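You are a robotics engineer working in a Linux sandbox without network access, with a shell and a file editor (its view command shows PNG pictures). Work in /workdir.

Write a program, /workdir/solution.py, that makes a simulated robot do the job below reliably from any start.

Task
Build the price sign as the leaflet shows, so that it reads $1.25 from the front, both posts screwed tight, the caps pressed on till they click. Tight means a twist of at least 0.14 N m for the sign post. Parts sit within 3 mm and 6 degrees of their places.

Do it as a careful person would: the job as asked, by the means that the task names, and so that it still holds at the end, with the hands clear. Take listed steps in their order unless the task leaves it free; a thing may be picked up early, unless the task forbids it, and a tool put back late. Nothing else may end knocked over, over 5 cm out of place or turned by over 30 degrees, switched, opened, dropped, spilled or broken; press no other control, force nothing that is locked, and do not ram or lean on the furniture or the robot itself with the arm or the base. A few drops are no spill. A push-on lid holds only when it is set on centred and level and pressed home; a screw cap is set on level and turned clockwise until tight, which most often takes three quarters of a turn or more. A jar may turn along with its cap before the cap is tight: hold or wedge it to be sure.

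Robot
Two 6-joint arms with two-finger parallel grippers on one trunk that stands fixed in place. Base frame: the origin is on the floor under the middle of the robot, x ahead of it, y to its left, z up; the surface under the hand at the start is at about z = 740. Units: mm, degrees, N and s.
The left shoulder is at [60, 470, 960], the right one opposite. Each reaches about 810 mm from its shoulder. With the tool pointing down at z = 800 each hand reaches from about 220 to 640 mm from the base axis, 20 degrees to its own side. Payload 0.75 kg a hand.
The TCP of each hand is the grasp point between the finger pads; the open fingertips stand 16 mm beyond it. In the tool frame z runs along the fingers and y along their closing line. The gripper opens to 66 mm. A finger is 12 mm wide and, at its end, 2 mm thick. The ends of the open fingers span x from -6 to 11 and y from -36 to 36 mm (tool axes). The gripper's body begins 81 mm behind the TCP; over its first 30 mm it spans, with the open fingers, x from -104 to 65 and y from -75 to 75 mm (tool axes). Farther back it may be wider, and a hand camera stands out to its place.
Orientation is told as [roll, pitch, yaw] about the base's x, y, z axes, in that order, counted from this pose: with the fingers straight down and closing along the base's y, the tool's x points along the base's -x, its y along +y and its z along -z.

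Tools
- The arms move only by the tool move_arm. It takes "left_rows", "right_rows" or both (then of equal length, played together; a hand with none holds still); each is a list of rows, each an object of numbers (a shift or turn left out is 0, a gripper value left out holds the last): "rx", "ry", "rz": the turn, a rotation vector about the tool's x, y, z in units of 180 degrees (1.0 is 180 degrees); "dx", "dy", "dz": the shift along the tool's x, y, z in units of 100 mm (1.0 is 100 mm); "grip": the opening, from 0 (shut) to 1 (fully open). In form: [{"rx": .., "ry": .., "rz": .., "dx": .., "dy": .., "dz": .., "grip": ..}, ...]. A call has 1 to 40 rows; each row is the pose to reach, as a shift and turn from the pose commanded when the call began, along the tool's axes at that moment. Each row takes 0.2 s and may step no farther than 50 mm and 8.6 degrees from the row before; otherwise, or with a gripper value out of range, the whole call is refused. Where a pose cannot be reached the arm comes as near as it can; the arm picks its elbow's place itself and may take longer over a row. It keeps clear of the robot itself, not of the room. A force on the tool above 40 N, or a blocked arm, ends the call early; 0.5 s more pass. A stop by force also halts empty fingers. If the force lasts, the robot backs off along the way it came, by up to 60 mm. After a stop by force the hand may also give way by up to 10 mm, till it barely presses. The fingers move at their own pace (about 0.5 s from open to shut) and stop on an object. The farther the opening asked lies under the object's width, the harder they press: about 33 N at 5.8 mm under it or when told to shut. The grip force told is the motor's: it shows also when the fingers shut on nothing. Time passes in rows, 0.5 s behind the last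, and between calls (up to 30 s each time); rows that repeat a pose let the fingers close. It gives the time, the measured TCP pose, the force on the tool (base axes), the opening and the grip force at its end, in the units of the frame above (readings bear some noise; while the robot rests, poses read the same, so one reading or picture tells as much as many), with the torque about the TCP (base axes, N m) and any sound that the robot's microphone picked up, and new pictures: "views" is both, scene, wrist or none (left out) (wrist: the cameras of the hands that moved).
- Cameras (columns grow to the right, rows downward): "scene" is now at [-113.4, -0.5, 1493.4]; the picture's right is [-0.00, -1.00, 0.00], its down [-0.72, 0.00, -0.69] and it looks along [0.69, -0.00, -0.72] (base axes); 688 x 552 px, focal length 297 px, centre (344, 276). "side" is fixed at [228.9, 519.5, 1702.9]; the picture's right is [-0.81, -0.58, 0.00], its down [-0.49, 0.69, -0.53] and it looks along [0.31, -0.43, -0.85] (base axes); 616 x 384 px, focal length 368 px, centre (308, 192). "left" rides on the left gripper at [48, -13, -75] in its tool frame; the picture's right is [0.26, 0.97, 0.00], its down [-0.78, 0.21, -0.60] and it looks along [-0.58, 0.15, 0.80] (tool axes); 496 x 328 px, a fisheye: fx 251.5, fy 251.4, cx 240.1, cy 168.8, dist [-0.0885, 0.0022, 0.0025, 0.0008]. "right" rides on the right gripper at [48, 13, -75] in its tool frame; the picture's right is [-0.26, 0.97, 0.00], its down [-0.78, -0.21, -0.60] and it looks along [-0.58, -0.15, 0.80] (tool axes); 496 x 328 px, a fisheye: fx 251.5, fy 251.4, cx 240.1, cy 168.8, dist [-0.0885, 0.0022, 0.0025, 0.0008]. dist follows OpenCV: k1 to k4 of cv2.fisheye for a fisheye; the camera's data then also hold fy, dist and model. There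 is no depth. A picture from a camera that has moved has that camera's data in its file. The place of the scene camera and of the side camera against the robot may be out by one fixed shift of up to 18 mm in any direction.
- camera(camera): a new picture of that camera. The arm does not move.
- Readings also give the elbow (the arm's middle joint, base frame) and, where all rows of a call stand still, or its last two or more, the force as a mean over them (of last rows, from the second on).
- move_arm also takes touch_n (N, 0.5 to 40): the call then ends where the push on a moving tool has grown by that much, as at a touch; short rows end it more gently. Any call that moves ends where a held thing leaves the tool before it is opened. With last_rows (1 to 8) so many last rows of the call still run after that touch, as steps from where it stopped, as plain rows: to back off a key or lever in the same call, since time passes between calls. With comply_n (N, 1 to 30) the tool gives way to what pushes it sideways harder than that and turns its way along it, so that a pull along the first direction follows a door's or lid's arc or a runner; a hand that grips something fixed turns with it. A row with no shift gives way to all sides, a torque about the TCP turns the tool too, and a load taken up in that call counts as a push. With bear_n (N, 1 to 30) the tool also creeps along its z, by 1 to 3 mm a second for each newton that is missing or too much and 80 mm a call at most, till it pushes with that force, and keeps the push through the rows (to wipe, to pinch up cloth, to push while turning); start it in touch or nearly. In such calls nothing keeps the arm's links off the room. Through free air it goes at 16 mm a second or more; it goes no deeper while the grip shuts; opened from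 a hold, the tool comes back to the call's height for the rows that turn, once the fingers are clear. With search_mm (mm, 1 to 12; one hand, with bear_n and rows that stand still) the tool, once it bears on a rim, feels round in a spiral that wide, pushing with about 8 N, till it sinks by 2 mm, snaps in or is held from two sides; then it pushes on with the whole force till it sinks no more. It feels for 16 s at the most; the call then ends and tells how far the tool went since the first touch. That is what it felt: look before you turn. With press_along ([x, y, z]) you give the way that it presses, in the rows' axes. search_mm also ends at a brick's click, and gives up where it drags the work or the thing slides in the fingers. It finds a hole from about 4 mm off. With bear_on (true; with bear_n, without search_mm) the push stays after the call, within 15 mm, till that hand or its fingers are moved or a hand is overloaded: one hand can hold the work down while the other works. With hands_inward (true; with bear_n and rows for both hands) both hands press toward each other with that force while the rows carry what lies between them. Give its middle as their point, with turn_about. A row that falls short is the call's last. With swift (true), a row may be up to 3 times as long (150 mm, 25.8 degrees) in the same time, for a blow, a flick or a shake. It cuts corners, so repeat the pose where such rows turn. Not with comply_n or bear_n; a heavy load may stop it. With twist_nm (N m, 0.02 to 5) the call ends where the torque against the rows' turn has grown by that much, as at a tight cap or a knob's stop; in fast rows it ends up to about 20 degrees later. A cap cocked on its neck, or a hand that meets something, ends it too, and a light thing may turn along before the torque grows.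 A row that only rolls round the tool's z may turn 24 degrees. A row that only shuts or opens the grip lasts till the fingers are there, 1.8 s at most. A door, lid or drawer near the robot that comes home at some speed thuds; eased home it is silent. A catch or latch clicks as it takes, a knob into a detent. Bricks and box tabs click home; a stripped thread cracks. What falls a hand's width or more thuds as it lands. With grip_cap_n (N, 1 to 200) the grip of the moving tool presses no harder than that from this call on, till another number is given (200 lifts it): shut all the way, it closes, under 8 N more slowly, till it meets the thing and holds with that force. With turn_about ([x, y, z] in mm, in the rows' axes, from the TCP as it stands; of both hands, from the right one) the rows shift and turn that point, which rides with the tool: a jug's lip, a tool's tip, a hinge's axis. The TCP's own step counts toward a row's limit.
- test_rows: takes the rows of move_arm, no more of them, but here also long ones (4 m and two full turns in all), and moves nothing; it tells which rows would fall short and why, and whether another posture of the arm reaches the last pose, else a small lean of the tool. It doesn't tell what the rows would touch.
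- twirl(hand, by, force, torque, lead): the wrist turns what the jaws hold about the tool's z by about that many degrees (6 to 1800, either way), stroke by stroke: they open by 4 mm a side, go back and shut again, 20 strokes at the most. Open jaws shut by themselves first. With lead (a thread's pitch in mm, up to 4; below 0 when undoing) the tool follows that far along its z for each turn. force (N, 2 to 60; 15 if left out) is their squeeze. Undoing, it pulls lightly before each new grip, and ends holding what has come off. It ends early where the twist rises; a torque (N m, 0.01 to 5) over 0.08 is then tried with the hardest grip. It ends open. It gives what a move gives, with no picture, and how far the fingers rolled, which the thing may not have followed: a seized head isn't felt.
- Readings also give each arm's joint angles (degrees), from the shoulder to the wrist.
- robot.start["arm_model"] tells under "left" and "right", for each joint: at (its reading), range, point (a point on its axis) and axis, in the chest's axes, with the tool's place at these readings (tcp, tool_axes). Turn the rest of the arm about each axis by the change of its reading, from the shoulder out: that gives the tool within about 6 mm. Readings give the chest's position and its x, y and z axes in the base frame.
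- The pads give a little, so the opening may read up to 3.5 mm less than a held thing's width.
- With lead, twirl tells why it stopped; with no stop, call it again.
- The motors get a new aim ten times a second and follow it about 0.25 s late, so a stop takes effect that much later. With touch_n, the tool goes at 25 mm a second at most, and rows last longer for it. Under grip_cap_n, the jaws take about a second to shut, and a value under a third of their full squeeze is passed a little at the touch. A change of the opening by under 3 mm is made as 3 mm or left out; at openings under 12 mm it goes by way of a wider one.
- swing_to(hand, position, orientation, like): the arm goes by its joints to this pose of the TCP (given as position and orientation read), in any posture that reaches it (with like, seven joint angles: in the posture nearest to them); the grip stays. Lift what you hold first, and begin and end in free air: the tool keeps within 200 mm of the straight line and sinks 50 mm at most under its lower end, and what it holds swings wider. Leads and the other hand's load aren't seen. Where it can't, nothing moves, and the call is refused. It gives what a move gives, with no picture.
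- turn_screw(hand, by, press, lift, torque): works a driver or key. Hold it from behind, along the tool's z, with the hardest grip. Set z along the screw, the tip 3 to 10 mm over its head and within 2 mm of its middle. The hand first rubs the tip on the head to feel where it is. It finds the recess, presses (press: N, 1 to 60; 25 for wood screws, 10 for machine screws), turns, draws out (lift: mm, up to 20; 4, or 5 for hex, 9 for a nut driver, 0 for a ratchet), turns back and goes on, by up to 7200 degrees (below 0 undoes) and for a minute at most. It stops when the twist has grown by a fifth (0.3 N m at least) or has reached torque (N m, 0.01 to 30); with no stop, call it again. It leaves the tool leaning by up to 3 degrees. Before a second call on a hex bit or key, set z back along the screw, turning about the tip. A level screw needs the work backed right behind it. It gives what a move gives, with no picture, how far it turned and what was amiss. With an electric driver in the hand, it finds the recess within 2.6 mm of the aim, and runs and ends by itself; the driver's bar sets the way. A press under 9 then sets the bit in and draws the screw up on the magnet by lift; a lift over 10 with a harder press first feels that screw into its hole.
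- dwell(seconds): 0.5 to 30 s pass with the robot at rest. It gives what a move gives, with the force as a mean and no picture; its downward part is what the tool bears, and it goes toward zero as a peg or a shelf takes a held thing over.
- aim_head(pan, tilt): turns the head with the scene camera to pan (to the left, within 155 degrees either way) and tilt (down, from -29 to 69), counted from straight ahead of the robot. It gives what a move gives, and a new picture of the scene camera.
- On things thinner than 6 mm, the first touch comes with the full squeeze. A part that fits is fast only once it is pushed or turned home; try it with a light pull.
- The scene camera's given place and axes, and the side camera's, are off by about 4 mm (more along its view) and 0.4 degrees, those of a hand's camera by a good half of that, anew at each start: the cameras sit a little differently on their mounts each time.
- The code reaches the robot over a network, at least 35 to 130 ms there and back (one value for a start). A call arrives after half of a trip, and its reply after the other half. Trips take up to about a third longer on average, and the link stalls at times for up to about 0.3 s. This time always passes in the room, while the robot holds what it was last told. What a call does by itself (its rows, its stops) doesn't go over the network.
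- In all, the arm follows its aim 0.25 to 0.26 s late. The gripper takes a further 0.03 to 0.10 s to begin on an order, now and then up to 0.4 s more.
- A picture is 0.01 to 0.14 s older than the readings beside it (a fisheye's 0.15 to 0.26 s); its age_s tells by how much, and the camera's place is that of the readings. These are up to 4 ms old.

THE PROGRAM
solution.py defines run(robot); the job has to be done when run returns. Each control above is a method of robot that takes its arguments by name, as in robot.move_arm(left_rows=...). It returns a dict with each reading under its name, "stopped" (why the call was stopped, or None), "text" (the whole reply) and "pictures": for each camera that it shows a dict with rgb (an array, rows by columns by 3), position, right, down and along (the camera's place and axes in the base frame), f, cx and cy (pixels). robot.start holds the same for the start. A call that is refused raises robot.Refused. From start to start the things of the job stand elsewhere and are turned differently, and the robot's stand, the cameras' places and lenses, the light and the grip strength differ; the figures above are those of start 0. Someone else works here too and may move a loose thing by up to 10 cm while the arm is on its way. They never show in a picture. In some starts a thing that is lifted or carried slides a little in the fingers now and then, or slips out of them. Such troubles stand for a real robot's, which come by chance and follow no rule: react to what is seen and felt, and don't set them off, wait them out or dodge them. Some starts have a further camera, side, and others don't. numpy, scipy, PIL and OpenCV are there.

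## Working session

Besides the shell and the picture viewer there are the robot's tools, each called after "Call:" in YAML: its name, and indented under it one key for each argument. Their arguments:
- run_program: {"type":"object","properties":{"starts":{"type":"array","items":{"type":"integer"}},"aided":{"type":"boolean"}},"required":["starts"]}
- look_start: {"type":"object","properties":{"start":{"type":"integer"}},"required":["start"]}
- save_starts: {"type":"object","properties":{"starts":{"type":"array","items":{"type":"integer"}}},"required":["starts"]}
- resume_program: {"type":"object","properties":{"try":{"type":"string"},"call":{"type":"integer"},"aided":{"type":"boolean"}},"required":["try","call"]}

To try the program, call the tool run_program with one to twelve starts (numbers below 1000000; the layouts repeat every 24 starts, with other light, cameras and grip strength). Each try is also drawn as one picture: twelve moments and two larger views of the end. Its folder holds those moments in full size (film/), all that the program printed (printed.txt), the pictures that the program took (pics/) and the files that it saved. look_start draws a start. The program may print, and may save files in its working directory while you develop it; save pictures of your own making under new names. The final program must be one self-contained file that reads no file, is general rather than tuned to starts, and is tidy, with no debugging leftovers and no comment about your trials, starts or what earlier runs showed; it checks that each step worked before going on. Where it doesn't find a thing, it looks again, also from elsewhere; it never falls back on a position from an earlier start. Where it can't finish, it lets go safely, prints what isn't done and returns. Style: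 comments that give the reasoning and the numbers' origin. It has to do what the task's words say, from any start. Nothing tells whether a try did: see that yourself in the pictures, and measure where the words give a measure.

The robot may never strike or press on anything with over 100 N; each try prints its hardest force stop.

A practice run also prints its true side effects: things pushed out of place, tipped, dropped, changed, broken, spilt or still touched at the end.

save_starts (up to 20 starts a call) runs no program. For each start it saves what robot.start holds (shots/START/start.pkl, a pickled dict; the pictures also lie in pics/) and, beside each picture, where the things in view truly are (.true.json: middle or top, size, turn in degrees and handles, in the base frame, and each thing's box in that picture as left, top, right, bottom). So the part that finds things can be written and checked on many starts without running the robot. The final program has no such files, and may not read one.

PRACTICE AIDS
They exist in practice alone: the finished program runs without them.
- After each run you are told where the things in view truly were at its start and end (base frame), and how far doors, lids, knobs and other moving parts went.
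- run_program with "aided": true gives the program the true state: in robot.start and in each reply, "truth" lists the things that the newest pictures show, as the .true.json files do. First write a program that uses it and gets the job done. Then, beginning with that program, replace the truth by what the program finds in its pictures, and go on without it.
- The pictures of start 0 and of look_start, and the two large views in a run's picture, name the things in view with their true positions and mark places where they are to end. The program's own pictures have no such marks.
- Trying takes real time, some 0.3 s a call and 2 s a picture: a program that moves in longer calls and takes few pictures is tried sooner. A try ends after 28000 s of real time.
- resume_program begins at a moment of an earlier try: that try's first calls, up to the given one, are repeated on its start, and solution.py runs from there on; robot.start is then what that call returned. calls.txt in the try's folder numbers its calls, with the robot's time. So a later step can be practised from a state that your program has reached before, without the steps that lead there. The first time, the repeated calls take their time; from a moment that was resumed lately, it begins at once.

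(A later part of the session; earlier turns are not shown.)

```bash
cd /workdir && cat src/g_arm.py src/j_handling.py
```

```text
# ---------------------------------------------------------------------------
# The arms: where they truly are, and how to bring them somewhere.
# ---------------------------------------------------------------------------

# How far an arm is off its readings, from fitting pictures in many postures: joint offsets, their
# change with the angle (sine, cosine), the gears' play, the arm's foot, and the tool's seat.
PLAY = np.array([0.04, 0.04, 0.04, 0.22, 0.08, 0.26])
ARM_SIGMAS = np.r_[0.7, 0.7, 0.8, 1.5, 1.4, 1.6, np.full(12, 0.2), PLAY, sigmas(4.5, 0.2), sigmas(0.5, 0.2)]
# A moving joint trails its command by this many degrees (friction).
FRICTION = np.array([0.13, 0.80, 0.40, 0.10, 0.20, 0.16])
# Degrees that each joint gives for a N m, from pulling at a heavy thing.
SOFTNESS = np.array([0.8, 0.25, 0.27, 2.0, 1.3, 6.0])
# The joints' ranges, less a reserve; the elbow and the wrist are kept off their straight postures.
LOWEST = np.array([-150.0, -95.0, 26.0, -168.0, 18.0, -168.0])
HIGHEST = np.array([150.0, 67.0, 168.0, 168.0, 120.0, 168.0])


class Stuck(Exception):
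    """A step did not work; the caller looks again and retries."""


def sag(hand, q):
    """What the command must differ from q to bear the arm's weight; fitted to moves in free air."""
    J = jacobian(hand, q)
    down = -forward(hand, q)[2, :3]
    levers = down @ (J[:3] + np.radians(np.cross(J[3:].T, -110 * UP)).T) * 57.3  # of the hand's middle, mm
    return np.array([0, -0.004, -0.0015, -0.012, -0.007, 0]) * levers + (0, 0.77, 0, 0, 0, 0)


def give(hand, q, force):
    """What the command must differ from q for the tool to push with a force (base axes)."""
    return SOFTNESS * ((force @ forward(hand, q)[:3, :3]) @ jacobian(hand, q)[:3]) * 0.0573


class Arm:
    def __init__(self, hand):
        self.hand = hand
        self.errors = np.zeros(len(ARM_SIGMAS))
        self.q = self.command = self.opening = self.slots = self.camera = None
        self.lags = np.array([-FRICTION, FRICTION])  # the command's lead going down and up, learnt as it moves
        self.held = self.hold = None  # the part in the fingers and the grip on it

    def friction(self):
        return (self.lags[1] - self.lags[0]) / 2

    def leading(self, q, lead=0.0):
        """The command that holds a posture with so many degrees of friction or strain taken up."""
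        return forward(self.hand, q + sag(self.hand, q) + self.lags.mean(0) + lead)

    def bent(self, q):
        e, a = self.errors, np.radians(q)
        return q + e[:6] + e[6:12] * np.sin(a) + e[12:18] * np.cos(a) + e[18:24]

    def pose_at(self, q):
        foot = pose(SHOULDER[self.hand])
        return (foot @ nudge(self.errors[24:30]) @ inverse(foot) @ forward(self.hand, self.bent(q))
                @ nudge(self.errors[30:]))

    def refresh(self):
        self.pose = self.pose_at(self.q)

    def slope(self, size):
        J, a = jacobian(self.hand, self.bent(self.q)), np.radians(self.q)
        rows = np.zeros((6, size))
        rows[:, self.slots] = np.c_[J, J * np.sin(a), J * np.cos(a), J,
                                    transfer(shifted(self.pose, -SHOULDER[self.hand])), np.eye(6)]
        return rows

    def correct(self, step):
        self.errors = self.errors + step
        self.refresh()

    def aim(self, T, rounds=2):
        """The joint readings at which the tool is truly at T, or None if that is out of reach."""
        read = T
        for _ in range(rounds):
            q = joints(self.hand, read)
            if q is None:
                return None
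            read = read @ inverse(self.pose_at(q)) @ T
        return joints(self.hand, read)

    def solids(self, q=None, opening=None, tool=None):
        q = self.q if q is None else q
        upper, fore, _ = links(self.hand, q)
        tool, opening = self.pose_at(q) if tool is None else tool, self.opening if opening is None else opening
        return hand_solids(self.hand, tool, opening) + [(FOREARM_SOLID, fore), (UPPER_ARM_SOLID, upper)]


def reserve(q):
    """Degrees left to the nearest joint limit; below 0 if the posture is not to be used."""
    return -1.0 if q is None else float(np.minimum(q - LOWEST, HIGHEST - q).min())


def row_of(start, T):
    return dict(zip(("dx", "dy", "dz", "rx", "ry", "rz"), (gap(start, T) / sigmas(100.0, 180.0)).tolist()))


class Rig:
    """The robot's controls, with the arms' state kept up to date."""

    def __init__(self, robot):
        self.robot, self.belief, self.clicks = robot, Belief(), 0
        self.arms = {hand: Arm(hand) for hand in HANDS}
        self.left, self.right = self.arms.values()
        for arm in self.arms.values():
            self.belief.add(arm, ARM_SIGMAS)
            arm.camera = self.belief.add(Body("camera", MOUNT[arm.hand], arm), sigmas((1.6, 1.3, 2.8), 0.25))
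        self.read(robot.start)

    def other(self, arm):
        return self.arms[OTHER[arm.hand]]

    def read(self, reply):
        self.reply = reply
        heard = [line for line in reply.get("text", "").split("\n") if line.startswith("heard")]
        self.clicks += any("snap" in line or "click" in line for line in heard)
        for arm in self.arms.values():
            q = joints(arm.hand, read_pose(reply, arm.hand))
            told = np.delete(reply[arm.hand + "_joint angles"], 2)
            if q is None or np.abs(q - told).max() > 3:
                q = told
            if arm.q is not None:
                # A joint that has moved may have crossed its play.
                kept = np.exp(-np.maximum(np.abs(q - arm.q) - 0.1, 0) / 1.0)
                slots = slice(arm.slots.start + 18, arm.slots.start + 24)
                self.belief.rewrite(slots, np.eye(len(self.belief.spread))[slots] * kept[:, None],
                                    PLAY * np.sqrt(1 - kept ** 2))
                arm.errors[18:24] *= kept
                # What the model of the errors leaves out grows with the way that the joints go.
                index = arm.slots.start + np.arange(6)
                self.belief.spread[index, index] += 0.012 ** 2 * np.minimum(np.abs(q - arm.q), 60)
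            arm.q, arm.opening = q, reply[arm.hand + "_grip_width"]
            arm.refresh()
        return reply

    def call(self, name, **arguments):
        return self.read(getattr(self.robot, name)(**arguments))

    def swing(self, arm, q):
        """A move by the joints through free air; after it the commanded pose is known."""
        arm.command = T = arm.leading(q)
        self.call("swing_to", hand=arm.hand, position=T[:3, 3].tolist(), like=np.insert(q, 2, 0).tolist(),
                  orientation=Rotation.from_matrix(T[:3, :3] @ DOWN).as_euler("xyz", degrees=True).tolist())

    def play(self, arm, commands, opening=None, **options):
        """Sends commanded poses as rows. Gives why the call stopped, or None."""
        for first in range(0, len(commands), 40):
            part = commands[first:first + 40]
            rows = [row_of(arm.command, T) for T in part]
            if opening is not None:
                rows[0]["grip"] = float(np.clip(opening / FULL_OPENING, 0, 1))
            reply = self.call("move_arm", **{arm.hand + "_rows": rows}, **options)
            arm.command = part[-1]
            if reply["stopped"]:
                self.anchor(arm)
                return reply["stopped"]
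        return None

    def anchor(self, arm):
        """After a stop the commanded pose is only roughly the measured one; a swing on the spot fixes it."""
        measured = read_pose(self.reply, arm.hand)
        try:
            self.swing(arm, arm.q)
        except self.robot.Refused:
            arm.command = measured

    def follow(self, arm, path, speed, opening=None, push=None, free=True, **options):
        """Goes along joint postures at about speed mm/s, easing in and out. The command leads each joint
        by its sag and by its friction in the direction it moves, so that the arm arrives where asked.
        push is a force that the tool is to exert on the way; only free moves teach about the friction."""
        hand, path = arm.hand, np.array([arm.q, *path])
        poses = [forward(hand, q) for q in path]
        steps = np.array([gap(A, B) for A, B in zip(poses, poses[1:])])
        # In rows of 0.2 s; a degree counts as 5 mm, which keeps the turns within the rows' limit.
        rows = np.r_[0, np.cumsum(np.maximum(length(steps[:, :3]), 5 * length(steps[:, 3:])) + 1e-6)] / (0.2 * speed)
        count = int(np.ceil(rows[-1] + min(rows[-1], 2.0)))
        ease = np.minimum(np.arange(count) + 1, np.arange(count, 0, -1)).clip(max=3)
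        way = np.array([np.interp(np.cumsum(ease) / ease.sum() * rows[-1], rows, column) for column in path.T]).T
        stops = [(arm.q, np.zeros(6))]
        for q in way:
            at, heading = stops[-1]
            # Starting a joint scatters it by 0.12 degrees, so for less it is left alone.
            moves = (np.abs(q - at) > 0.12) | (np.sign(q - at) * heading > 0)
            stops.append((np.where(moves, q, at), np.where(moves, np.sign(q - at), heading)))
        headings = np.array([heading for _, heading in stops])
        # Most of the friction is taken up before a joint sets out, since a long row is aimed less exactly.
        waiting, commands = 0.7 * headings[np.abs(headings).argmax(0), range(6)], []
        for at, heading in stops:
            strain = np.zeros(6) if push is None else give(hand, at, push)
            lead = np.where(heading != 0, heading, waiting + (waiting == 0) * np.clip(strain / FRICTION, -1, 1))
            commands.append(arm.leading(at, lead * arm.friction() + strain))
        stopped = self.play(arm, in_steps(arm.command, commands), opening, **options)
        miss = (at - arm.q) * np.abs(heading)
        if free and not stopped and np.abs(miss).max() < 2.0:
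            # Half of a miss is the scatter of single moves; a quarter holds for the other direction too.
            arm.lags = arm.lags + miss * np.where([heading < 0, heading > 0], 0.5, 0.25)
            friction = np.clip(arm.friction(), 0.5 * FRICTION, 2 * FRICTION)
            arm.lags = np.clip(arm.lags.mean(0), -2.5, 2.5) + np.outer((-1, 1), friction)
        return stopped

    def line(self, arm, goal, start=None, step=12.0):
        """Postures along the straight way to a true tool pose, or None if one is out of reach."""
        start = arm.pose if start is None else start
        way = gap(start, goal)
        count = int(max(length(way[:3]), 3 * length(way[3:])) / step) + 1
        path = [arm.aim(between(start, goal, (i + 1) / count)) for i in range(count)]
        return None if any(reserve(q) < -6 or q is None for q in path) else path

    def slide(self, arm, goal, speed=60.0, opening=None, **options):
        path = self.line(arm, goal)
        if path is None:
            raise Stuck("a straight move is out of reach")
        return self.follow(arm, path, speed, opening, **options)

    def relax(self, arm):
        """Takes the strain off the arm, so that it does not spring when it lets go."""
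        self.play(arm, in_steps(arm.command, [arm.leading(arm.q)]))

    def grip(self, arm, opening, **options):
        return self.play(arm, [arm.command] * 2, opening, **options)


def in_steps(start, commands, longest=48.0):
    """The same commands, with rows put in between where a step would be too long for one."""
    rows = []
    for T in commands:
        way = gap(start, T)
        count = int(max(length(way[:3]) / longest, length(way[3:]) / 8.3)) + 1
        rows += [between(start, T, (i + 1) / count) for i in range(count)]
        start = T
    return rows


# ---------------------------------------------------------------------------
# Handling: choosing a grip that serves at both ends of a move, taking, and setting down.
# ---------------------------------------------------------------------------

PAD_MIDDLE, FINGERTIP = 3.0, 17.0  # x of the pads' middle and z of their ends, in the tool's frame
COMPASS = range(0, 360, 30)


class Grip:
    """The tool's pose in a part's frame: point lies between the pads, depth mm from the TCP toward the tips."""

    def __init__(self, point, yaw, pitch, depth, width, gape, cost, lean=0.0):
        self.point, self.yaw, self.pitch, self.width, self.cost = np.array(point, float), yaw, pitch, width, cost
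        self.opening = width + gape
        self.place = pose(point, tool_axes(yaw, pitch)) @ pose((-PAD_MIDDLE, 0, -depth))
        # Leaning is for the approach alone; the shutting fingers set the part square again.
        self.approach = pose(point, tool_axes(yaw, pitch) @ rot_x(lean)) @ pose((-PAD_MIDDLE, 0, -depth))


def rail_grips():
    """Near its ends the hand may also lean about the rail, which reaches some 40 mm farther."""
    return [Grip((x, 0, 11 + abs(lean) / 4.5), yaw, pitch, depth, 21, 20 - abs(lean) / 3,
                 abs(x) / 30 + abs(pitch) / 25 + (pitch < 0) + depth / 3 + abs(lean) / 4, lean)
            for x in (0, -20, 20, -50, 50, -80, 80) for yaw in (0, 180)
            for pitch in (0, 15, 30, 45, 58, -15, -30, -45) for depth in (9, 12)
            for lean in ((0, -7, 7, -13, 13) if abs(x) == 80 and depth == 9 else (0,))]


def tile_grips(width):
    """By the edges from the front: only a tool that points forward reaches the rack's back row."""
    return [Grip((0, 0, 66), 90, pitch, 10.5, width, 11, abs(pitch - 44) / 6) for pitch in (32, 38, 44, 50, 56)]


def card_grips(height, xs, pitches):
    """By the faces. The stand is at the end of the arm's reach, but a leaning hand pries at the card in its slot."""
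    return [Grip((x, 0, height), yaw, pitch, 8, 4, 18, abs(x) / 30 + abs(pitch) / 30 + abs(lean), lean)
            for x in xs for yaw in (0, 180) for pitch in pitches for lean in (0, -2, 2, -3.5, 3.5, -5, 5, -7, 7)]


GRIPS = {
    # Upright, the post's axis is the wrist's, so that a roll of the wrist screws it in.
    "post": [Grip((2, 0, 93) @ rot_z(-yaw) * (-1, -1, 1), yaw, 0, 0, 12.6, 26, 0) for yaw in COMPASS]
    + [Grip((0, 0, 78), yaw, pitch, 4, 12.6, 26, 1 + abs(pitch) / 30 + (pitch < 0))
       for yaw in COMPASS for pitch in (25, 45, 60, 75, -45, -60, -75)],
    "cap": [Grip((0, 0, 7), yaw, pitch, depth, 20, 20, pitch / 15 + depth / 3)
            for yaw in COMPASS for pitch in (0, 15, 30, 45) for depth in (12, 14)],
    "tile rail": rail_grips(),
    "grooved rail": rail_grips(),
    "tile": tile_grips(36),
    "point tile": tile_grips(20),
    "header card": card_grips(71, (0, -25, 25), range(-45, 46, 15)),
    "foot card": card_grips(43, (0,), (0,)),
}


class Errand:
    """Where a part is to go: poses that are equally good, the height of the straight way down to them,
    the hands that may bring it, and the grips that suit."""

    def __init__(self, places, rise, hands=HANDS, suits=lambda grip: True, play=8.0):
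        self.places, self.rise, self.hands, self.suits, self.play = places, rise, hands, suits, play


def spun(kind, place):
    """The poses in which a part looks the same."""
    turns = COMPASS if kind in ROUND else (0, 180) if kind.endswith("rail") else (0,)
    return [place @ pose(R=rot_z(angle)) for angle in turns]


def stand_off(shape, grip):
    """How far back along its fingers the tool must be to have them 20 mm clear of the part."""
    points = carry(inverse(grip.place), shape.skin)
    return FINGERTIP + 20 - min(points[np.abs(points[:, 0]) < 25, 2].min(), 0)


def state_of(place):
    return np.array([*place[:2, 3], yaw_of(place)])


def footprint(body):
    """Points of a thing's outline on the table."""
    return carry(body.pose, body.shape.skin)[:, :2]


class Handling(Finding):
    def ease(self, arm, tools, obstacles, opening):
        """How comfortable these tool poses are (larger is better), or None if one is not possible."""
        postures = []
        for T in tools:
            postures.append(arm.aim(T, 1))
            if reserve(postures[-1]) < 0 or np.abs(postures[-1] - postures[0]).max() > 70:
                return None
        room = 16.0
        for q, T in zip(postures, tools):
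            solids = arm.solids(q, opening, T)
            if above_table(solids[:2]) < 1.2 or above_table(solids[2:]) < 10:
                return None
            # The fingers' place is known best, so they may come closest.
            room = min(room, clearance(solids[2:], obstacles, room + 4) - 4, clearance(solids[:2], obstacles, room))
            if room < 1.0:
                return None
        return room / 5 + min(20, *map(reserve, postures)) / 6

    def ease_of_taking(self, arm, part, place, grip):
        tool = place @ grip.approach
        tools = [tool, tool @ pose((0, 0, -stand_off(part.shape, grip))), shifted(tool, 25 * UP)]
        return self.ease(arm, tools, self.obstacles(arm, [part], other_arm=False), grip.opening)

    def easiest_place(self, arm, part, grip, errand):
        obstacles, best = self.obstacles(arm, [part], other_arm=False), (None, None)
        for place in errand.places:
            tool = place @ grip.place
            tools = [tool, shifted(tool, errand.rise * UP), tool @ pose((0, 0, -stand_off(part.shape, grip) + 15))]
            ease = self.ease(arm, tools, obstacles, grip.width + errand.play)
            if ease is not None:
                # Of equally easy poses the one that leaves the wrist near the middle of its range.
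                ease -= abs(joints(arm.hand, tool @ pose((0, 0, -3)))[5]) / 200 if part.kind in ROUND else 0
                best = max(best, (ease, place), key=lambda pair: -99 if pair[0] is None else pair[0])
        return best

    def takings(self, part, place, errand, most):
        """The best few (score, arm, grip) with which the part can be taken from a place."""
        found = []
        for grip in sorted(filter(errand.suits, GRIPS[part.kind]), key=lambda grip: grip.cost):
            if len(found) >= most and grip.cost > 6.6 - sorted(score for score, _, _ in found)[-most]:
                break  # no ease can make up for this cost
            for hand in errand.hands:
                ease = self.ease_of_taking(self.arms[hand], part, place, grip)
                if ease is not None:
                    roll = joints(hand, place @ grip.approach @ pose((0, 0, -6)))
                    found.append((ease - grip.cost - (0 if roll is None else abs(roll[5]) / 150), self.arms[hand], grip))
        return sorted(found, key=lambda item: -item[0])

    def choose(self, part, errand, takings, tries=4):
        """The (arm, grip, place) that is best over both ends, or None."""
        found = []
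        for score, arm, grip in takings:
            ease, place = self.easiest_place(arm, part, grip, errand)
            if ease is not None:
                found.append((score + ease, arm, grip, place))
                if len(found) >= tries:
                    break
        return max(found, key=lambda item: item[0])[1:] if found else None

    def spots(self, part, keep_clear, toward):
        """Free places on the table, those nearest to a point first."""
        others = [footprint(body) for body in self.bodies if body is not part and body.parent is None]
        taken = cKDTree(np.vstack(others + [keep_clear]))
        yaws = (0,) if part.kind in ROUND else range(-90, 90, 15)
        grid = itertools.product(range(240, 580, 20), range(-360, 620, 20), yaws)
        outline, berth = part.shape.skin[part.shape.skin[:, 2] == 0][::3], 55 if part.kind in ROUND else 28
        for x, y, yaw in sorted(grid, key=lambda spot: length(spot[:2] - np.array(toward))):
            points = carry(standing(x, y, yaw), outline)[:, :2]
            if points[:, 0].min() > 215 and points[:, 1].min() > -400 and taken.query(points)[0].min() > berth:
                yield standing(x, y, yaw)

    def relocate(self, part, keep_clear, toward, then=None):
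        """Sets a part down near a point, if possible where it can be taken for the errand that follows."""
        takings, fallback = self.ways_to_take(part, Errand([], 0), 12)[:30], None
        for spot in itertools.islice(self.spots(part, keep_clear, toward), 150):
            step = self.choose(part, Errand(spun(part.kind, spot), 30, play=20), takings, 2)
            fallback = fallback or step
            if step and (then is None or self.choose(part, then, self.takings(part, spot, then, 2), 1)):
                break
        else:
            step = fallback
        if step is None:
            raise Stuck("the %s cannot be moved from where it is" % part.kind)
        arm, grip, place = step
        self.take(arm, part, grip)
        self.set_down(arm, grip, place)

    def ways_to_take(self, part, errand, most):
        if part.missing:
            raise Stuck("the %s is not found" % part.kind)
        if isinstance(part.parent, Arm):
            arm = part.parent
            return [(0.0, arm, arm.hold)] if arm.hand in errand.hands and errand.suits(arm.hold) else []
        return self.takings(part, part.pose, errand, most)

    def plan(self, part, errand):
        return self.choose(part, errand, self.ways_to_take(part, errand, 4))

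    def fetch(self, part, errand, keep_clear, toward):
        """Takes a part in a grip that suits the errand, if need be after setting it down within reach."""
        for _ in range(3):
            step = self.plan(part, errand)
            if step:
                self.take(step[0], part, step[1])
                return step
            if part.kind not in LOOKS:
                break  # tiles and cards do not stand by themselves
            self.relocate(part, keep_clear, toward, errand)
        raise Stuck("no grip on the %s suits" % part.kind)

    def steer(self, arm, goal, shift, angle, tries=2):
        """Small moves until the tool is within so many mm and degrees of a pose. Tells whether it was so at once."""
        for done in range(tries):
            miss = gap(arm.pose, goal)
            if length(miss[:3]) < shift and length(miss[3:]) < angle:
                return done == 0
            self.slide(arm, goal, 40)
        return False

    def confirm(self, part, *arms):
        if self.look(*arms).get(part, 0.0) < SEEN:
            # The next look is to search more widely.
            self.belief.loosen(part, self.slack(part))
            part.checked = False
            raise Stuck("the %s is not where it was" % part.kind)

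    def approach(self, arm, goal, distances, opening=None):
        """Travels to the first of these distances from which goal(distance) can be reached, and gives it."""
        for distance in distances:
            if reserve(arm.aim(goal(distance))) > -3 and arm.aim(goal(distance)) is not None:
                break
        self.travel(arm, goal(distance), opening, distance)
        return distance

    def close_in(self, arm, part, grip):
        """Brings the open fingers round a part, looking twice on the way."""
        away = stand_off(part.shape, grip)

        def goal(back=0.0):
            return part.pose @ grip.approach @ pose((0, 0, -back))

        self.approach(arm, goal, (away + 15, away, away - 10), FULL_OPENING)
        self.confirm(part, arm)
        self.slide(arm, goal(away - 12), 70, grip.opening)
        self.confirm(part, arm)
        self.steer(arm, goal(away - 12), 2.0, 2.0)
        if self.slide(arm, goal(), 50):
            raise Stuck("the fingers ran into something at the %s" % part.kind)
        self.steer(arm, goal(), 1.2, 1.2)

    def clasp(self, arm, grip, what):
        self.grip(arm, 0)
        if not grip.width - 3.5 < arm.opening < grip.width + 2:
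            shut = arm.opening
            self.grip(arm, grip.opening)
            raise Stuck("the fingers shut to %.1f mm on the %s" % (shut, what))

    def take(self, arm, part, grip):
        if arm.held is not part:
            self.close_in(arm, part, grip)
            self.clasp(arm, grip, part.kind)
            self.belief.attach(part, arm)
            arm.held, arm.hold = part, grip
            self.square_up(arm, grip)
            self.lift(arm)
        self.check_hold(arm)

    def lift(self, arm):
        """Lifts the held part straight up, till it is clear of what it stood in or hung on."""
        part, obstacles = arm.held, self.obstacles(arm, other_arm=False)
        height = next((h for h in range(25, 140, 10) if clearance([(part.shape, shifted(part.pose, h * UP))], obstacles, 4) >= 4), 25)
        for share in (1.0, 0.75, 0.55):
            path = self.line(arm, shifted(arm.pose, share * height * UP))
            if path:
                return self.follow(arm, path, 50, free=False)

    def square_up(self, arm, grip):
        """The pads have centred the part and turned its faces to theirs."""
        part = arm.held
        seat = part.place @ grip.place
        ideal = pose((seat[0, 3], 0, seat[2, 3]), rot_y(turn_of(seat[:3, :3])[1])) @ inverse(grip.place)
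        self.belief.put(part, arm, ideal, np.zeros(6))
        self.belief.loosen(part, spread_about(grip.place, sigmas((1.2, 0.4, 1.2), (0.7, 2.0, 0.7))))

    def holds(self, arm):
        return arm.held is not None and arm.opening > max(arm.hold.width - 4, 0.8)

    def check_hold(self, arm, *eyes, jolted=True):
        if not self.holds(arm):
            raise Stuck("the %s has slipped out" % arm.held.kind)
        self.belief.loosen(arm.held, self.slack(arm.held) / (9 if jolted else 60))
        self.confirm(arm.held, arm, *eyes)

    def tool_for(self, arm, place):
        """The tool's pose that brings the held part to a place."""
        return place @ inverse(arm.held.place)

    def let_go(self, arm, opening):
        part, arm.held = arm.held, None
        self.grip(arm, opening)
        self.belief.attach(part, None, sigmas(1.0, 1.0))

    def back_off(self, arm, by):
        for share in (1.0, 0.7, 0.4):
            path = self.line(arm, arm.pose @ pose((0, 0, -by * share)))
            if path:
                return self.follow(arm, path, 80)

    def set_down(self, arm, grip, place):
        part = arm.held
        self.travel(arm, self.tool_for(arm, shifted(place, 25 * UP)))
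        self.check_hold(arm)
        self.slide(arm, self.tool_for(arm, shifted(place, 5 * UP)), 50)
        self.slide(arm, self.tool_for(arm, shifted(place, -1.5 * UP)), 25, free=False)
        self.let_go(arm, grip.opening)
        self.lay(part, standing(*state_of(part.pose)), 3.5, 1.5)
        self.back_off(arm, stand_off(part.shape, grip))
        self.confirm(part, arm)
```

```bash
cd /workdir && cat src/b_shapes.py src/e_parts.py src/f_belief.py
```

```text
# ---------------------------------------------------------------------------
# Shapes: the edges that a thing shows and the solids with which it hides others.
# ---------------------------------------------------------------------------

BLUE, YELLOW, RED, DARK, WHITE, CHROME, SLATE = range(7)
EDGE_STEP = 2.0


class Shape:
    """Edge samples (point, tangent, the normals of the two faces, stuff, is a hole's rim),
    upright round bodies, whose outline depends on the viewpoint, and the solids that hide and collide."""

    def __init__(self):
        self.edges = np.zeros((0, 14))
        self.rounds = np.zeros((0, 7))  # x, y, radius, z, the normal's radial and z part, stuff
        self.hulls = []
        self.drums = []
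        self.skin = np.zeros((0, 3))  # points on the solids

    def _add(self, points, tangents, first, second, stuff, hole=False):
        n = len(points)
        parts = [np.broadcast_to(v, (n, 3)) for v in (points, tangents, first, second)]
        self.edges = np.vstack([self.edges, np.hstack(parts + [np.tile([stuff, hole], (n, 1))])])

    def line(self, a, b, first, second, stuff, hole=False):
        a, b = np.array(a, float), np.array(b, float)
        n = max(1, int(length(b - a) / EDGE_STEP) - 1)
        shares = (np.arange(n) + 1) / (n + 1)
        self._add(a + shares[:, None] * (b - a), unit(b - a), unit(first), unit(second), stuff, hole)

    def rim(self, x, y, z, radius, facing, stuff, hole=False, step=EDGE_STEP):
        a = np.linspace(0, 2 * np.pi, max(16, int(2 * np.pi * radius / step)), endpoint=False)
        out = np.c_[np.cos(a), np.sin(a), 0 * a]
        self._add(out * radius + (x, y, z), np.cross(UP, out), UP * facing, -out if hole else out, stuff, hole)

    def box(self, low, high, stuff):
        corners, axes = np.array([low, high], float), np.eye(3)
        for i, j, k in ((0, 1, 2), (1, 2, 0), (2, 0, 1)):
            for u, v in itertools.product((0, 1), repeat=2):
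                ends = corners.copy()
                ends[:, j], ends[:, k] = corners[u, j], corners[v, k]
                self.line(*ends, axes[j] * (2 * u - 1), axes[k] * (2 * v - 1), stuff)
        return self.block(*corners.T)

    def block(self, xs, ys, zs, step=6.0):
        return self.solid(list(itertools.product(xs, ys, zs)), step)

    def solid(self, corners, step=6.0):
        hull = ConvexHull(corners)
        self.hulls.append(np.unique(hull.equations.round(6), axis=0))
        pairs = {tuple(sorted(pair)) for face in hull.simplices for pair in itertools.combinations(face, 2)}
        for a, b in hull.points[np.array(sorted(pairs))]:
            self._cover(np.linspace(a, b, int(length(b - a) / step) + 2))
        return self

    def pillar(self, x, y, radius, low, high):
        self.drums.append((x, y, radius, low, high))
        self._cover([(x + radius * np.cos(a), y + radius * np.sin(a), z) for a in np.arange(12) * np.pi / 6
                     for z in np.linspace(low, high, int((high - low) / 8) + 2)])
        return self

    def _cover(self, points):
        self.skin = np.unique(np.vstack([self.skin, points]).round(3), axis=0)
        self.low, self.high = self.skin.min(0), self.skin.max(0)

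    def slot(self, x, y, z, long, wide, stuff):
        """Only its long sides: the chamfered ends seem to move with the light."""
        for s in (-1, 1):
            self.line((x - long / 2, y + s * wide / 2, z), (x + long / 2, y + s * wide / 2, z),
                      UP, (0, -s, 0), stuff, True)

    def lathe(self, x, y, profile, stuff):
        """A smooth round surface through the (radius, z) points of profile, listed upward."""
        profile = np.array(profile, float)
        along = unit(np.gradient(profile, axis=0))
        n = len(profile)
        self.rounds = np.vstack([self.rounds, np.c_[np.tile([x, y], (n, 1)), profile, along[:, 1], -along[:, 0],
                                                    np.full(n, stuff)]])

    def drum(self, x, y, radius, low, high, stuff):
        heights = np.linspace(low, high, max(4, int((high - low) / EDGE_STEP) + 1))[1:-1]
        self.lathe(x, y, [(radius, z) for z in heights], stuff)
        self.rim(x, y, low, radius, -1, stuff)
        self.rim(x, y, high, radius, 1, stuff)
        return self.pillar(x, y, radius, low, high)

    def plate(self, outline, thick, stuff):
        """A card standing in the x-z plane; outline runs anticlockwise seen from the front (-y)."""
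        points = np.array([(x, 0, z) for x, z in outline], float)
        half = np.array([0, thick / 2, 0])
        for a, b in zip(points, np.roll(points, -1, axis=0)):
            out = np.array([b[2] - a[2], 0, a[0] - b[0]])
            for s in (-1, 1):
                self.line(a + s * half, b + s * half, (0, s, 0), out, stuff)
        return self

    def join(self, other, at):
        """Takes on another shape that has only straight edges, shifted to at."""
        self.edges = np.vstack([self.edges, other.edges + np.r_[at, np.zeros(11)]])
        self.hulls += [np.c_[faces[:, :3], faces[:, 3] - faces[:, :3] @ at] for faces in other.hulls]
        self._cover(other.skin + at)
        return self

    def seen_from(self, eye):
        """Edges facing the eye: points, tangents, outward directions, stuff, kind (0 outline, 1 crease, 2 hole)."""
        P, T, A, B = (self.edges[:, i:i + 3] for i in (0, 3, 6, 9))
        sight = unit(eye - P)
        a, b = np.sum(A * sight, 1), np.sum(B * sight, 1)
        hole = self.edges[:, 13] > 0
        keep = np.where(hole, a > 0.15, np.maximum(a, b) > 0.02)
        kind = np.where(hole, 2, np.minimum(a, b) > 0.02)
        # Across a crease or a hole's rim "outward" points from the first face to the second.
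        out = np.where((kind == 0)[:, None], A + B, B - A * (kind == 1)[:, None])
        found = [np.c_[P, T, out, self.edges[:, 12], kind][keep]]
        x, y, radius, z, radial, rising, stuff = self.rounds.T
        far, bearing = np.hypot(eye[0] - x, eye[1] - y), np.arctan2(eye[1] - y, eye[0] - x)
        cosine = (radial * radius + rising * (z - eye[2])) / np.maximum(radial * far, 1e-6)
        for s in (-1, 1):
            angle = bearing + s * np.arccos(np.clip(cosine, -1, 1))
            P = np.c_[x + radius * np.cos(angle), y + radius * np.sin(angle), z]
            N = np.c_[radial * np.cos(angle), radial * np.sin(angle), rising]
            found.append(np.c_[P, unit(np.cross(N, eye - P)), N, stuff, 0 * z][np.abs(cosine) < 1])
        return np.vstack(found)

    def hides(self, eye, points, grow):
        """Which of the points lie behind or in a solid that is grown by so many mm."""
        ray = points - eye
        ray = np.where(np.abs(ray) < 1e-9, 1e-9, ray)
        hidden = np.zeros(len(points), bool)
        for faces in self.hulls:
            rate = ray @ faces[:, :3].T
            t = (grow - faces[:, :3] @ eye - faces[:, 3]) / np.where(rate == 0, 1e-12, rate)
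            enter, leave = np.where(rate < 0, t, -np.inf).max(1), np.where(rate < 0, np.inf, t).min(1)
            hidden |= (enter < np.minimum(leave, 1)) & (leave > 0)
        for x, y, radius, low, high in self.drums:
            offset = eye[:2] - (x, y)
            a, b = np.sum(ray[:, :2] ** 2, 1), ray[:, :2] @ offset
            square = b * b - a * (offset @ offset - (radius + grow) ** 2)
            root = np.sqrt(np.maximum(square, 0))
            t = np.stack([(low - grow - eye[2]) / ray[:, 2], (high + grow - eye[2]) / ray[:, 2]])
            enter, leave = np.maximum(t.min(0), (-b - root) / a), np.minimum(t.max(0), (-b + root) / a)
            hidden |= (square > 0) & (enter < np.minimum(leave, 1)) & (leave > 0)
        return hidden

    def distance(self, points, far):
        """A lower bound of the points' least distance from the solids, at most far."""
        points = points[np.all((points > self.low - far) & (points < self.high + far), 1)]
        if not len(points):
            return far
        found = [(points @ faces[:, :3].T + faces[:, 3]).max(1).min() for faces in self.hulls]
        for x, y, radius, low, high in self.drums:
            found.append(np.maximum(length(points[:, :2] - (x, y)) - radius,
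                                    np.abs(points[:, 2] - (low + high) / 2) - (high - low) / 2).min())
        return min(far, *found)


def clearance(ours, theirs, far):
    """The least distance, at most far, between two lists of (shape, pose)."""
    if not ours or not theirs:
        return far
    centres = np.array([carry(T, (shape.low + shape.high) / 2) for shape, T in theirs])
    radii = np.array([length(shape.high - shape.low) / 2 for shape, _ in theirs])
    for shape, T in ours:
        back = inverse(T)
        outside = np.maximum(np.maximum(shape.low - carry(back, centres), carry(back, centres) - shape.high), 0)
        for i in np.flatnonzero(length(outside) - radii < far):
            other, there = theirs[i][0], back @ theirs[i][1]
            far = min(shape.distance(carry(there, other.skin), far), other.distance(carry(inverse(there), shape.skin), far))
            if far <= 0:
                return far
    return far


# ---------------------------------------------------------------------------
# The kit, measured from close pictures. A part's origin is the middle of its underside;
# x runs to the right of someone who reads the sign, y to its back, z up.
# ---------------------------------------------------------------------------

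BASE_TOP = 15.0
STUD_X, STUD_Y, STUD_TOP = 112.0, 7.5, 30.0
FOOT_SLOT_Y = -32.5
POST_FOOT, POST_SHOULDER, POST_TOP = 40.0, 114.0, 146.0
RAIL_HEIGHT = {"tile rail": 20.0, "grooved rail": 22.0}
TILE_HEIGHT, TILE_THICK = 72.0, 6.0
SLOT_X = (-74.0, -33.0, 0.0, 33.0, 74.0)
PRICE = "$1.25"
ROUND = ("post", "cap")
# What stands in the two holders: the tiles in their rack, of which one slot is narrow, and the cards in their stand.
CONTENTS = {"rack": [("point tile" if x == 78 else "tile", (x, 0, 4)) for x in (-78, -26, 26, 78)]
            + [("tile", (x, 65, 36)) for x in (-52, 0, 52)],
            "stand": [("header card", (0, 22, 4.5)), ("foot card", (0, -22, 4.5))]}


def base_shape():
    """Only the edges of its top: the glossy sides mirror the table and merge with their shadow."""
    corners = np.array([(1, 1, 1), (-1, 1, 1), (-1, -1, 1), (1, -1, 1)]) * (131.7, 47.2, BASE_TOP - 0.4)  # less the rounding
    shape = Shape().solid(np.vstack([corners, corners * (1, 1, 0)]))
    for a, b in zip(corners, np.roll(corners, -1, 0)):
        out = 0.01 * unit(np.cross(b - a, UP))
        shape.line(a, b, out + UP, out - UP, BLUE)
    shape.slot(0, FOOT_SLOT_Y, BASE_TOP, 42.5, 6.3, BLUE)
    for x in (-STUD_X, STUD_X):
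        shape.drum(x, STUD_Y, 3.6, BASE_TOP, STUD_TOP - 1, CHROME)
    return shape


def rail_shape(height, bore, slots):
    shape = Shape().box((-98, -10.95, 0), (98, 10.95, height - 0.3), DARK)
    for side in (-1, 1):
        shape.drum(side * STUD_X, 0, 12, 0, height, DARK).rim(side * STUD_X, 0, height, bore, 1, DARK, True)
        shape.block((side * 90, side * 108), (-8, 8), (0, height + 0.3))
    for x, long, wide in slots:
        shape.slot(x, 0, height, long, wide, DARK)
    return shape


def tile_shape(wide):
    return Shape().box((-wide / 2, -TILE_THICK / 2, 0), (wide / 2, TILE_THICK / 2, TILE_HEIGHT), YELLOW)


def cap_shape():
    dome = [(2.6 + 7.3 * np.cos(a), 14.7 + 7.3 * np.sin(a)) for a in np.radians(np.arange(0, 90, 1.5))]
    shape = Shape()
    shape.lathe(0, 0, [(9.9, z) for z in range(1, 15)] + dome, RED)
    shape.rim(0, 0, 0, 9.85, -1, RED, step=1.0)
    return shape.pillar(0, 0, 9.9, 0, 14.7).pillar(0, 0, 7, 14.7, 20.4).pillar(0, 0, 2.6, 20.4, 22)


def card_shape(top, tabs, tab_wide, tab_high, stuff):
    """top is the outline from the lower right corner round to the lower left one."""
    outline = list(top)
    shape = Shape().solid([(x, y, z) for x, z in top for y in (-2, 2)])
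    for x in tabs:
        left, right = x - tab_wide / 2, x + tab_wide / 2
        outline += [(left, tab_high), (left, 0), (right, 0), (right, tab_high)]
        shape.block((left, right), (-2, 2), (0, tab_high))
    return shape.plate(outline, 4, stuff)


def mirrored(half):
    return list(half) + [(-x, z) for x, z in half[::-1] if x]


SHAPES = {
    "base": base_shape(),
    "post": Shape().drum(0, 0, 13, 0, POST_FOOT, CHROME).drum(0, 0, 6.5, POST_FOOT, POST_SHOULDER, CHROME)
    .drum(0, 0, 3.95, POST_SHOULDER, POST_TOP, CHROME),
    "tile rail": rail_shape(RAIL_HEIGHT["tile rail"], 7.2, [(x, 37 if x else 21, 8.2) for x in SLOT_X]),
    "grooved rail": rail_shape(RAIL_HEIGHT["grooved rail"], 4.65, [(x, 31, 6.0) for x in (-49, 49)]),
    "tile": tile_shape(36),
    "point tile": tile_shape(20),
    "cap": cap_shape(),
    "header card": card_shape(mirrored([(95, 11)] + [(x, 81 - 14 * (x / 95) ** 2) for x in (95, 76, 57, 38, 19, 0)]),
                              (-50, 50), 31.5, 11, RED),
    "foot card": card_shape(mirrored([(42.2, 11), (45, 13.8), (45, 42.2), (42.2, 45)]), (0,), 41, 11, WHITE),
    "rack": Shape().box((-110, -17.7, 0), (110, 17.7, 17.2), SLATE).box((-110, 47.3, 0), (110, 82.7, 49), SLATE),
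    "stand": Shape().box((-85.4, -37, 0), (85.4, 37, 14.7), SLATE),
}


def filled(holder):
    shape = Shape().join(SHAPES[holder], (0, 0, 0))
    for kind, at in CONTENTS[holder]:
        shape.join(SHAPES[kind], at)
    return shape


FILLED = {holder: filled(holder) for holder in CONTENTS}


# ---------------------------------------------------------------------------
# The belief: one Kalman filter over the arms' errors, the cameras' mounts and all parts' places.
# Every picture corrects them together, so a held part is known well against its target even
# though the arm itself is millimetres and degrees from where it reads.
# ---------------------------------------------------------------------------

def transfer(T):
    """The matrix that turns a small shift and turn of a frame into that of a frame at T in it."""
    R, arm = T[:3, :3].T, np.radians(np.cross(np.eye(3), T[:3, 3]).T)
    return np.block([[R, R @ arm], [np.zeros((3, 3)), R]])


def sigmas(shift, angle):
    return np.r_[np.broadcast_to(shift, 3), np.broadcast_to(angle, 3)]


def spread_about(frame, sigma):
    """The covariance, in a body's axes, of shifts and turns of so many mm and degrees about a frame in it."""
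    A = transfer(inverse(frame))
    return A @ np.diag(np.square(sigma)) @ A.T


# A fit of a body to a picture: the share of its outline that lies on edges, how many pixels were searched,
# how far it moved for that, and its covariances against the camera.
Match = collections.namedtuple("Match", "share outline reach moved prior after slack")


class Body:
    """A rigid thing whose place counts from its parent: another body, an arm, or the room (None)."""

    def __init__(self, kind, place, parent=None):
        self.kind, self.place, self.parent = kind, place, parent
        self.shape = SHAPES.get(kind)
        self.slots = self.play = None  # play: the mm and degrees by which it can move once it is fitted
        self.lost = self.checked = False

    @property
    def pose(self):
        return self.place if self.parent is None else self.parent.pose @ self.place

    @property
    def missing(self):
        return self.lost or isinstance(self.parent, Body) and self.parent.missing

    def slope(self, size):
        """How its pose, in its own axes, changes with the filter's state."""
        J = np.zeros((6, size)) if self.parent is None else transfer(self.place) @ self.parent.slope(size)
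        J[:, self.slots] += np.eye(6)
        return J

    def correct(self, step):
        self.place = self.place @ nudge(step)

    def rides_on(self, other):
        return self is other or self.parent is other or isinstance(self.parent, Body) and self.parent.rides_on(other)


class Belief:
    def __init__(self):
        self.frames = []
        self.spread = np.zeros((0, 0))

    def add(self, frame, sigma):
        n = len(self.spread)
        frame.slots = slice(n, n + len(sigma))
        self.spread = np.pad(self.spread, (0, len(sigma)))
        self.spread[frame.slots, frame.slots] = np.diag(np.square(sigma))
        self.frames.append(frame)
        return frame

    def slope(self, body, base=None):
        """How the body's pose against base changes with the state."""
        J = body.slope(len(self.spread))
        if base is not None:
            J = J - transfer(inverse(base.pose) @ body.pose) @ base.slope(len(self.spread))
        return J

    def doubt(self, body, base=None):
        J = self.slope(body, base)
        return J @ self.spread @ J.T

    def correct(self, step):
        for frame in self.frames:
            frame.correct(step[frame.slots])

    def rewrite(self, slots, rows, sigma):
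        """The states in slots become rows @ state, with fresh noise."""
        F = np.eye(len(self.spread))
        F[slots] = rows
        self.spread = F @ self.spread @ F.T
        self.spread[slots, slots] += np.diag(np.square(sigma))

    def loosen(self, body, spread):
        self.spread[body.slots, body.slots] += spread

    def attach(self, body, parent, sigma=np.zeros(6)):
        """Hands the body to another parent where it is."""
        rows = self.slope(body, parent)
        body.place, body.parent = body.pose if parent is None else inverse(parent.pose) @ body.pose, parent
        body.play = None
        self.rewrite(body.slots, rows, sigma)

    def put(self, body, parent, place, sigma):
        """Forgets where the body was: it is at place on parent."""
        body.place, body.parent, body.lost, body.play = place, parent, False, None
        self.rewrite(body.slots, 0.0, sigma)

    def pin(self, body, place, play):
        """The body is fitted to its parent, so it helps to place the cameras and cannot drift off."""
        self.put(body, body.parent, place, play)
        body.play = play

    def match(self, view, camera, body, hiders, slack=0.0, shape=None):
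        """Fits a body's edges to a picture, allowing for the further covariance slack.
        Gives None if too little of it is in view."""
        shape, back = shape or body.shape, inverse(camera.pose)
        place = start = back @ body.pose
        hiders = [(solid, back @ where) for solid, where in hiders]
        outline = Outline(view, shape, place, hiders)
        fewest = 9 if body.kind == "cap" else 14
        if len(outline.pixels) < fewest:
            return None
        # The shapes are good to about 0.1 mm, which no number of pictures improves.
        prior = self.doubt(body, camera) + slack + np.diag(sigmas(0.1, 0.08) ** 2)
        wander = np.sqrt(np.sum(outline.slope @ prior * outline.slope, 1))
        widest = int(np.clip(3 * np.percentile(wander, 90) + 2, 4, 60))
        for reach in [widest] * (1 + (widest > 16)) + [10] * (widest > 10) + [4, 3]:
            moved = gap(start, place)
            outline = Outline(view, shape, place, hiders).search(reach)
            if len(outline.pixels) < fewest - 3:
                return None
            data = outline.slope, outline.offsets, outline.weights
            first = best_start(*data, -moved, prior, EDGE_NOISE) if reach > 4 else np.zeros(6)
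            step, after, _ = settle(*data, -moved, prior, first, (2, 1.4, 1, 0.8, 0.8), EDGE_NOISE)
            place = place @ nudge(step)
        outline, moved = Outline(view, shape, place, hiders).search(3), gap(start, place)
        believable = moved @ np.linalg.solve(prior, moved) < 7 ** 2
        return Match(outline.found() * believable, outline, widest, moved, prior, after, slack)

    def accept(self, match, camera, body):
        self.loosen(body, match.slack)
        gain = self.spread @ self.slope(body, camera).T @ np.linalg.inv(match.prior)
        self.spread -= gain @ (match.prior - match.after) @ gain.T
        self.spread = (self.spread + self.spread.T) / 2
        self.correct(gain @ match.moved)
```

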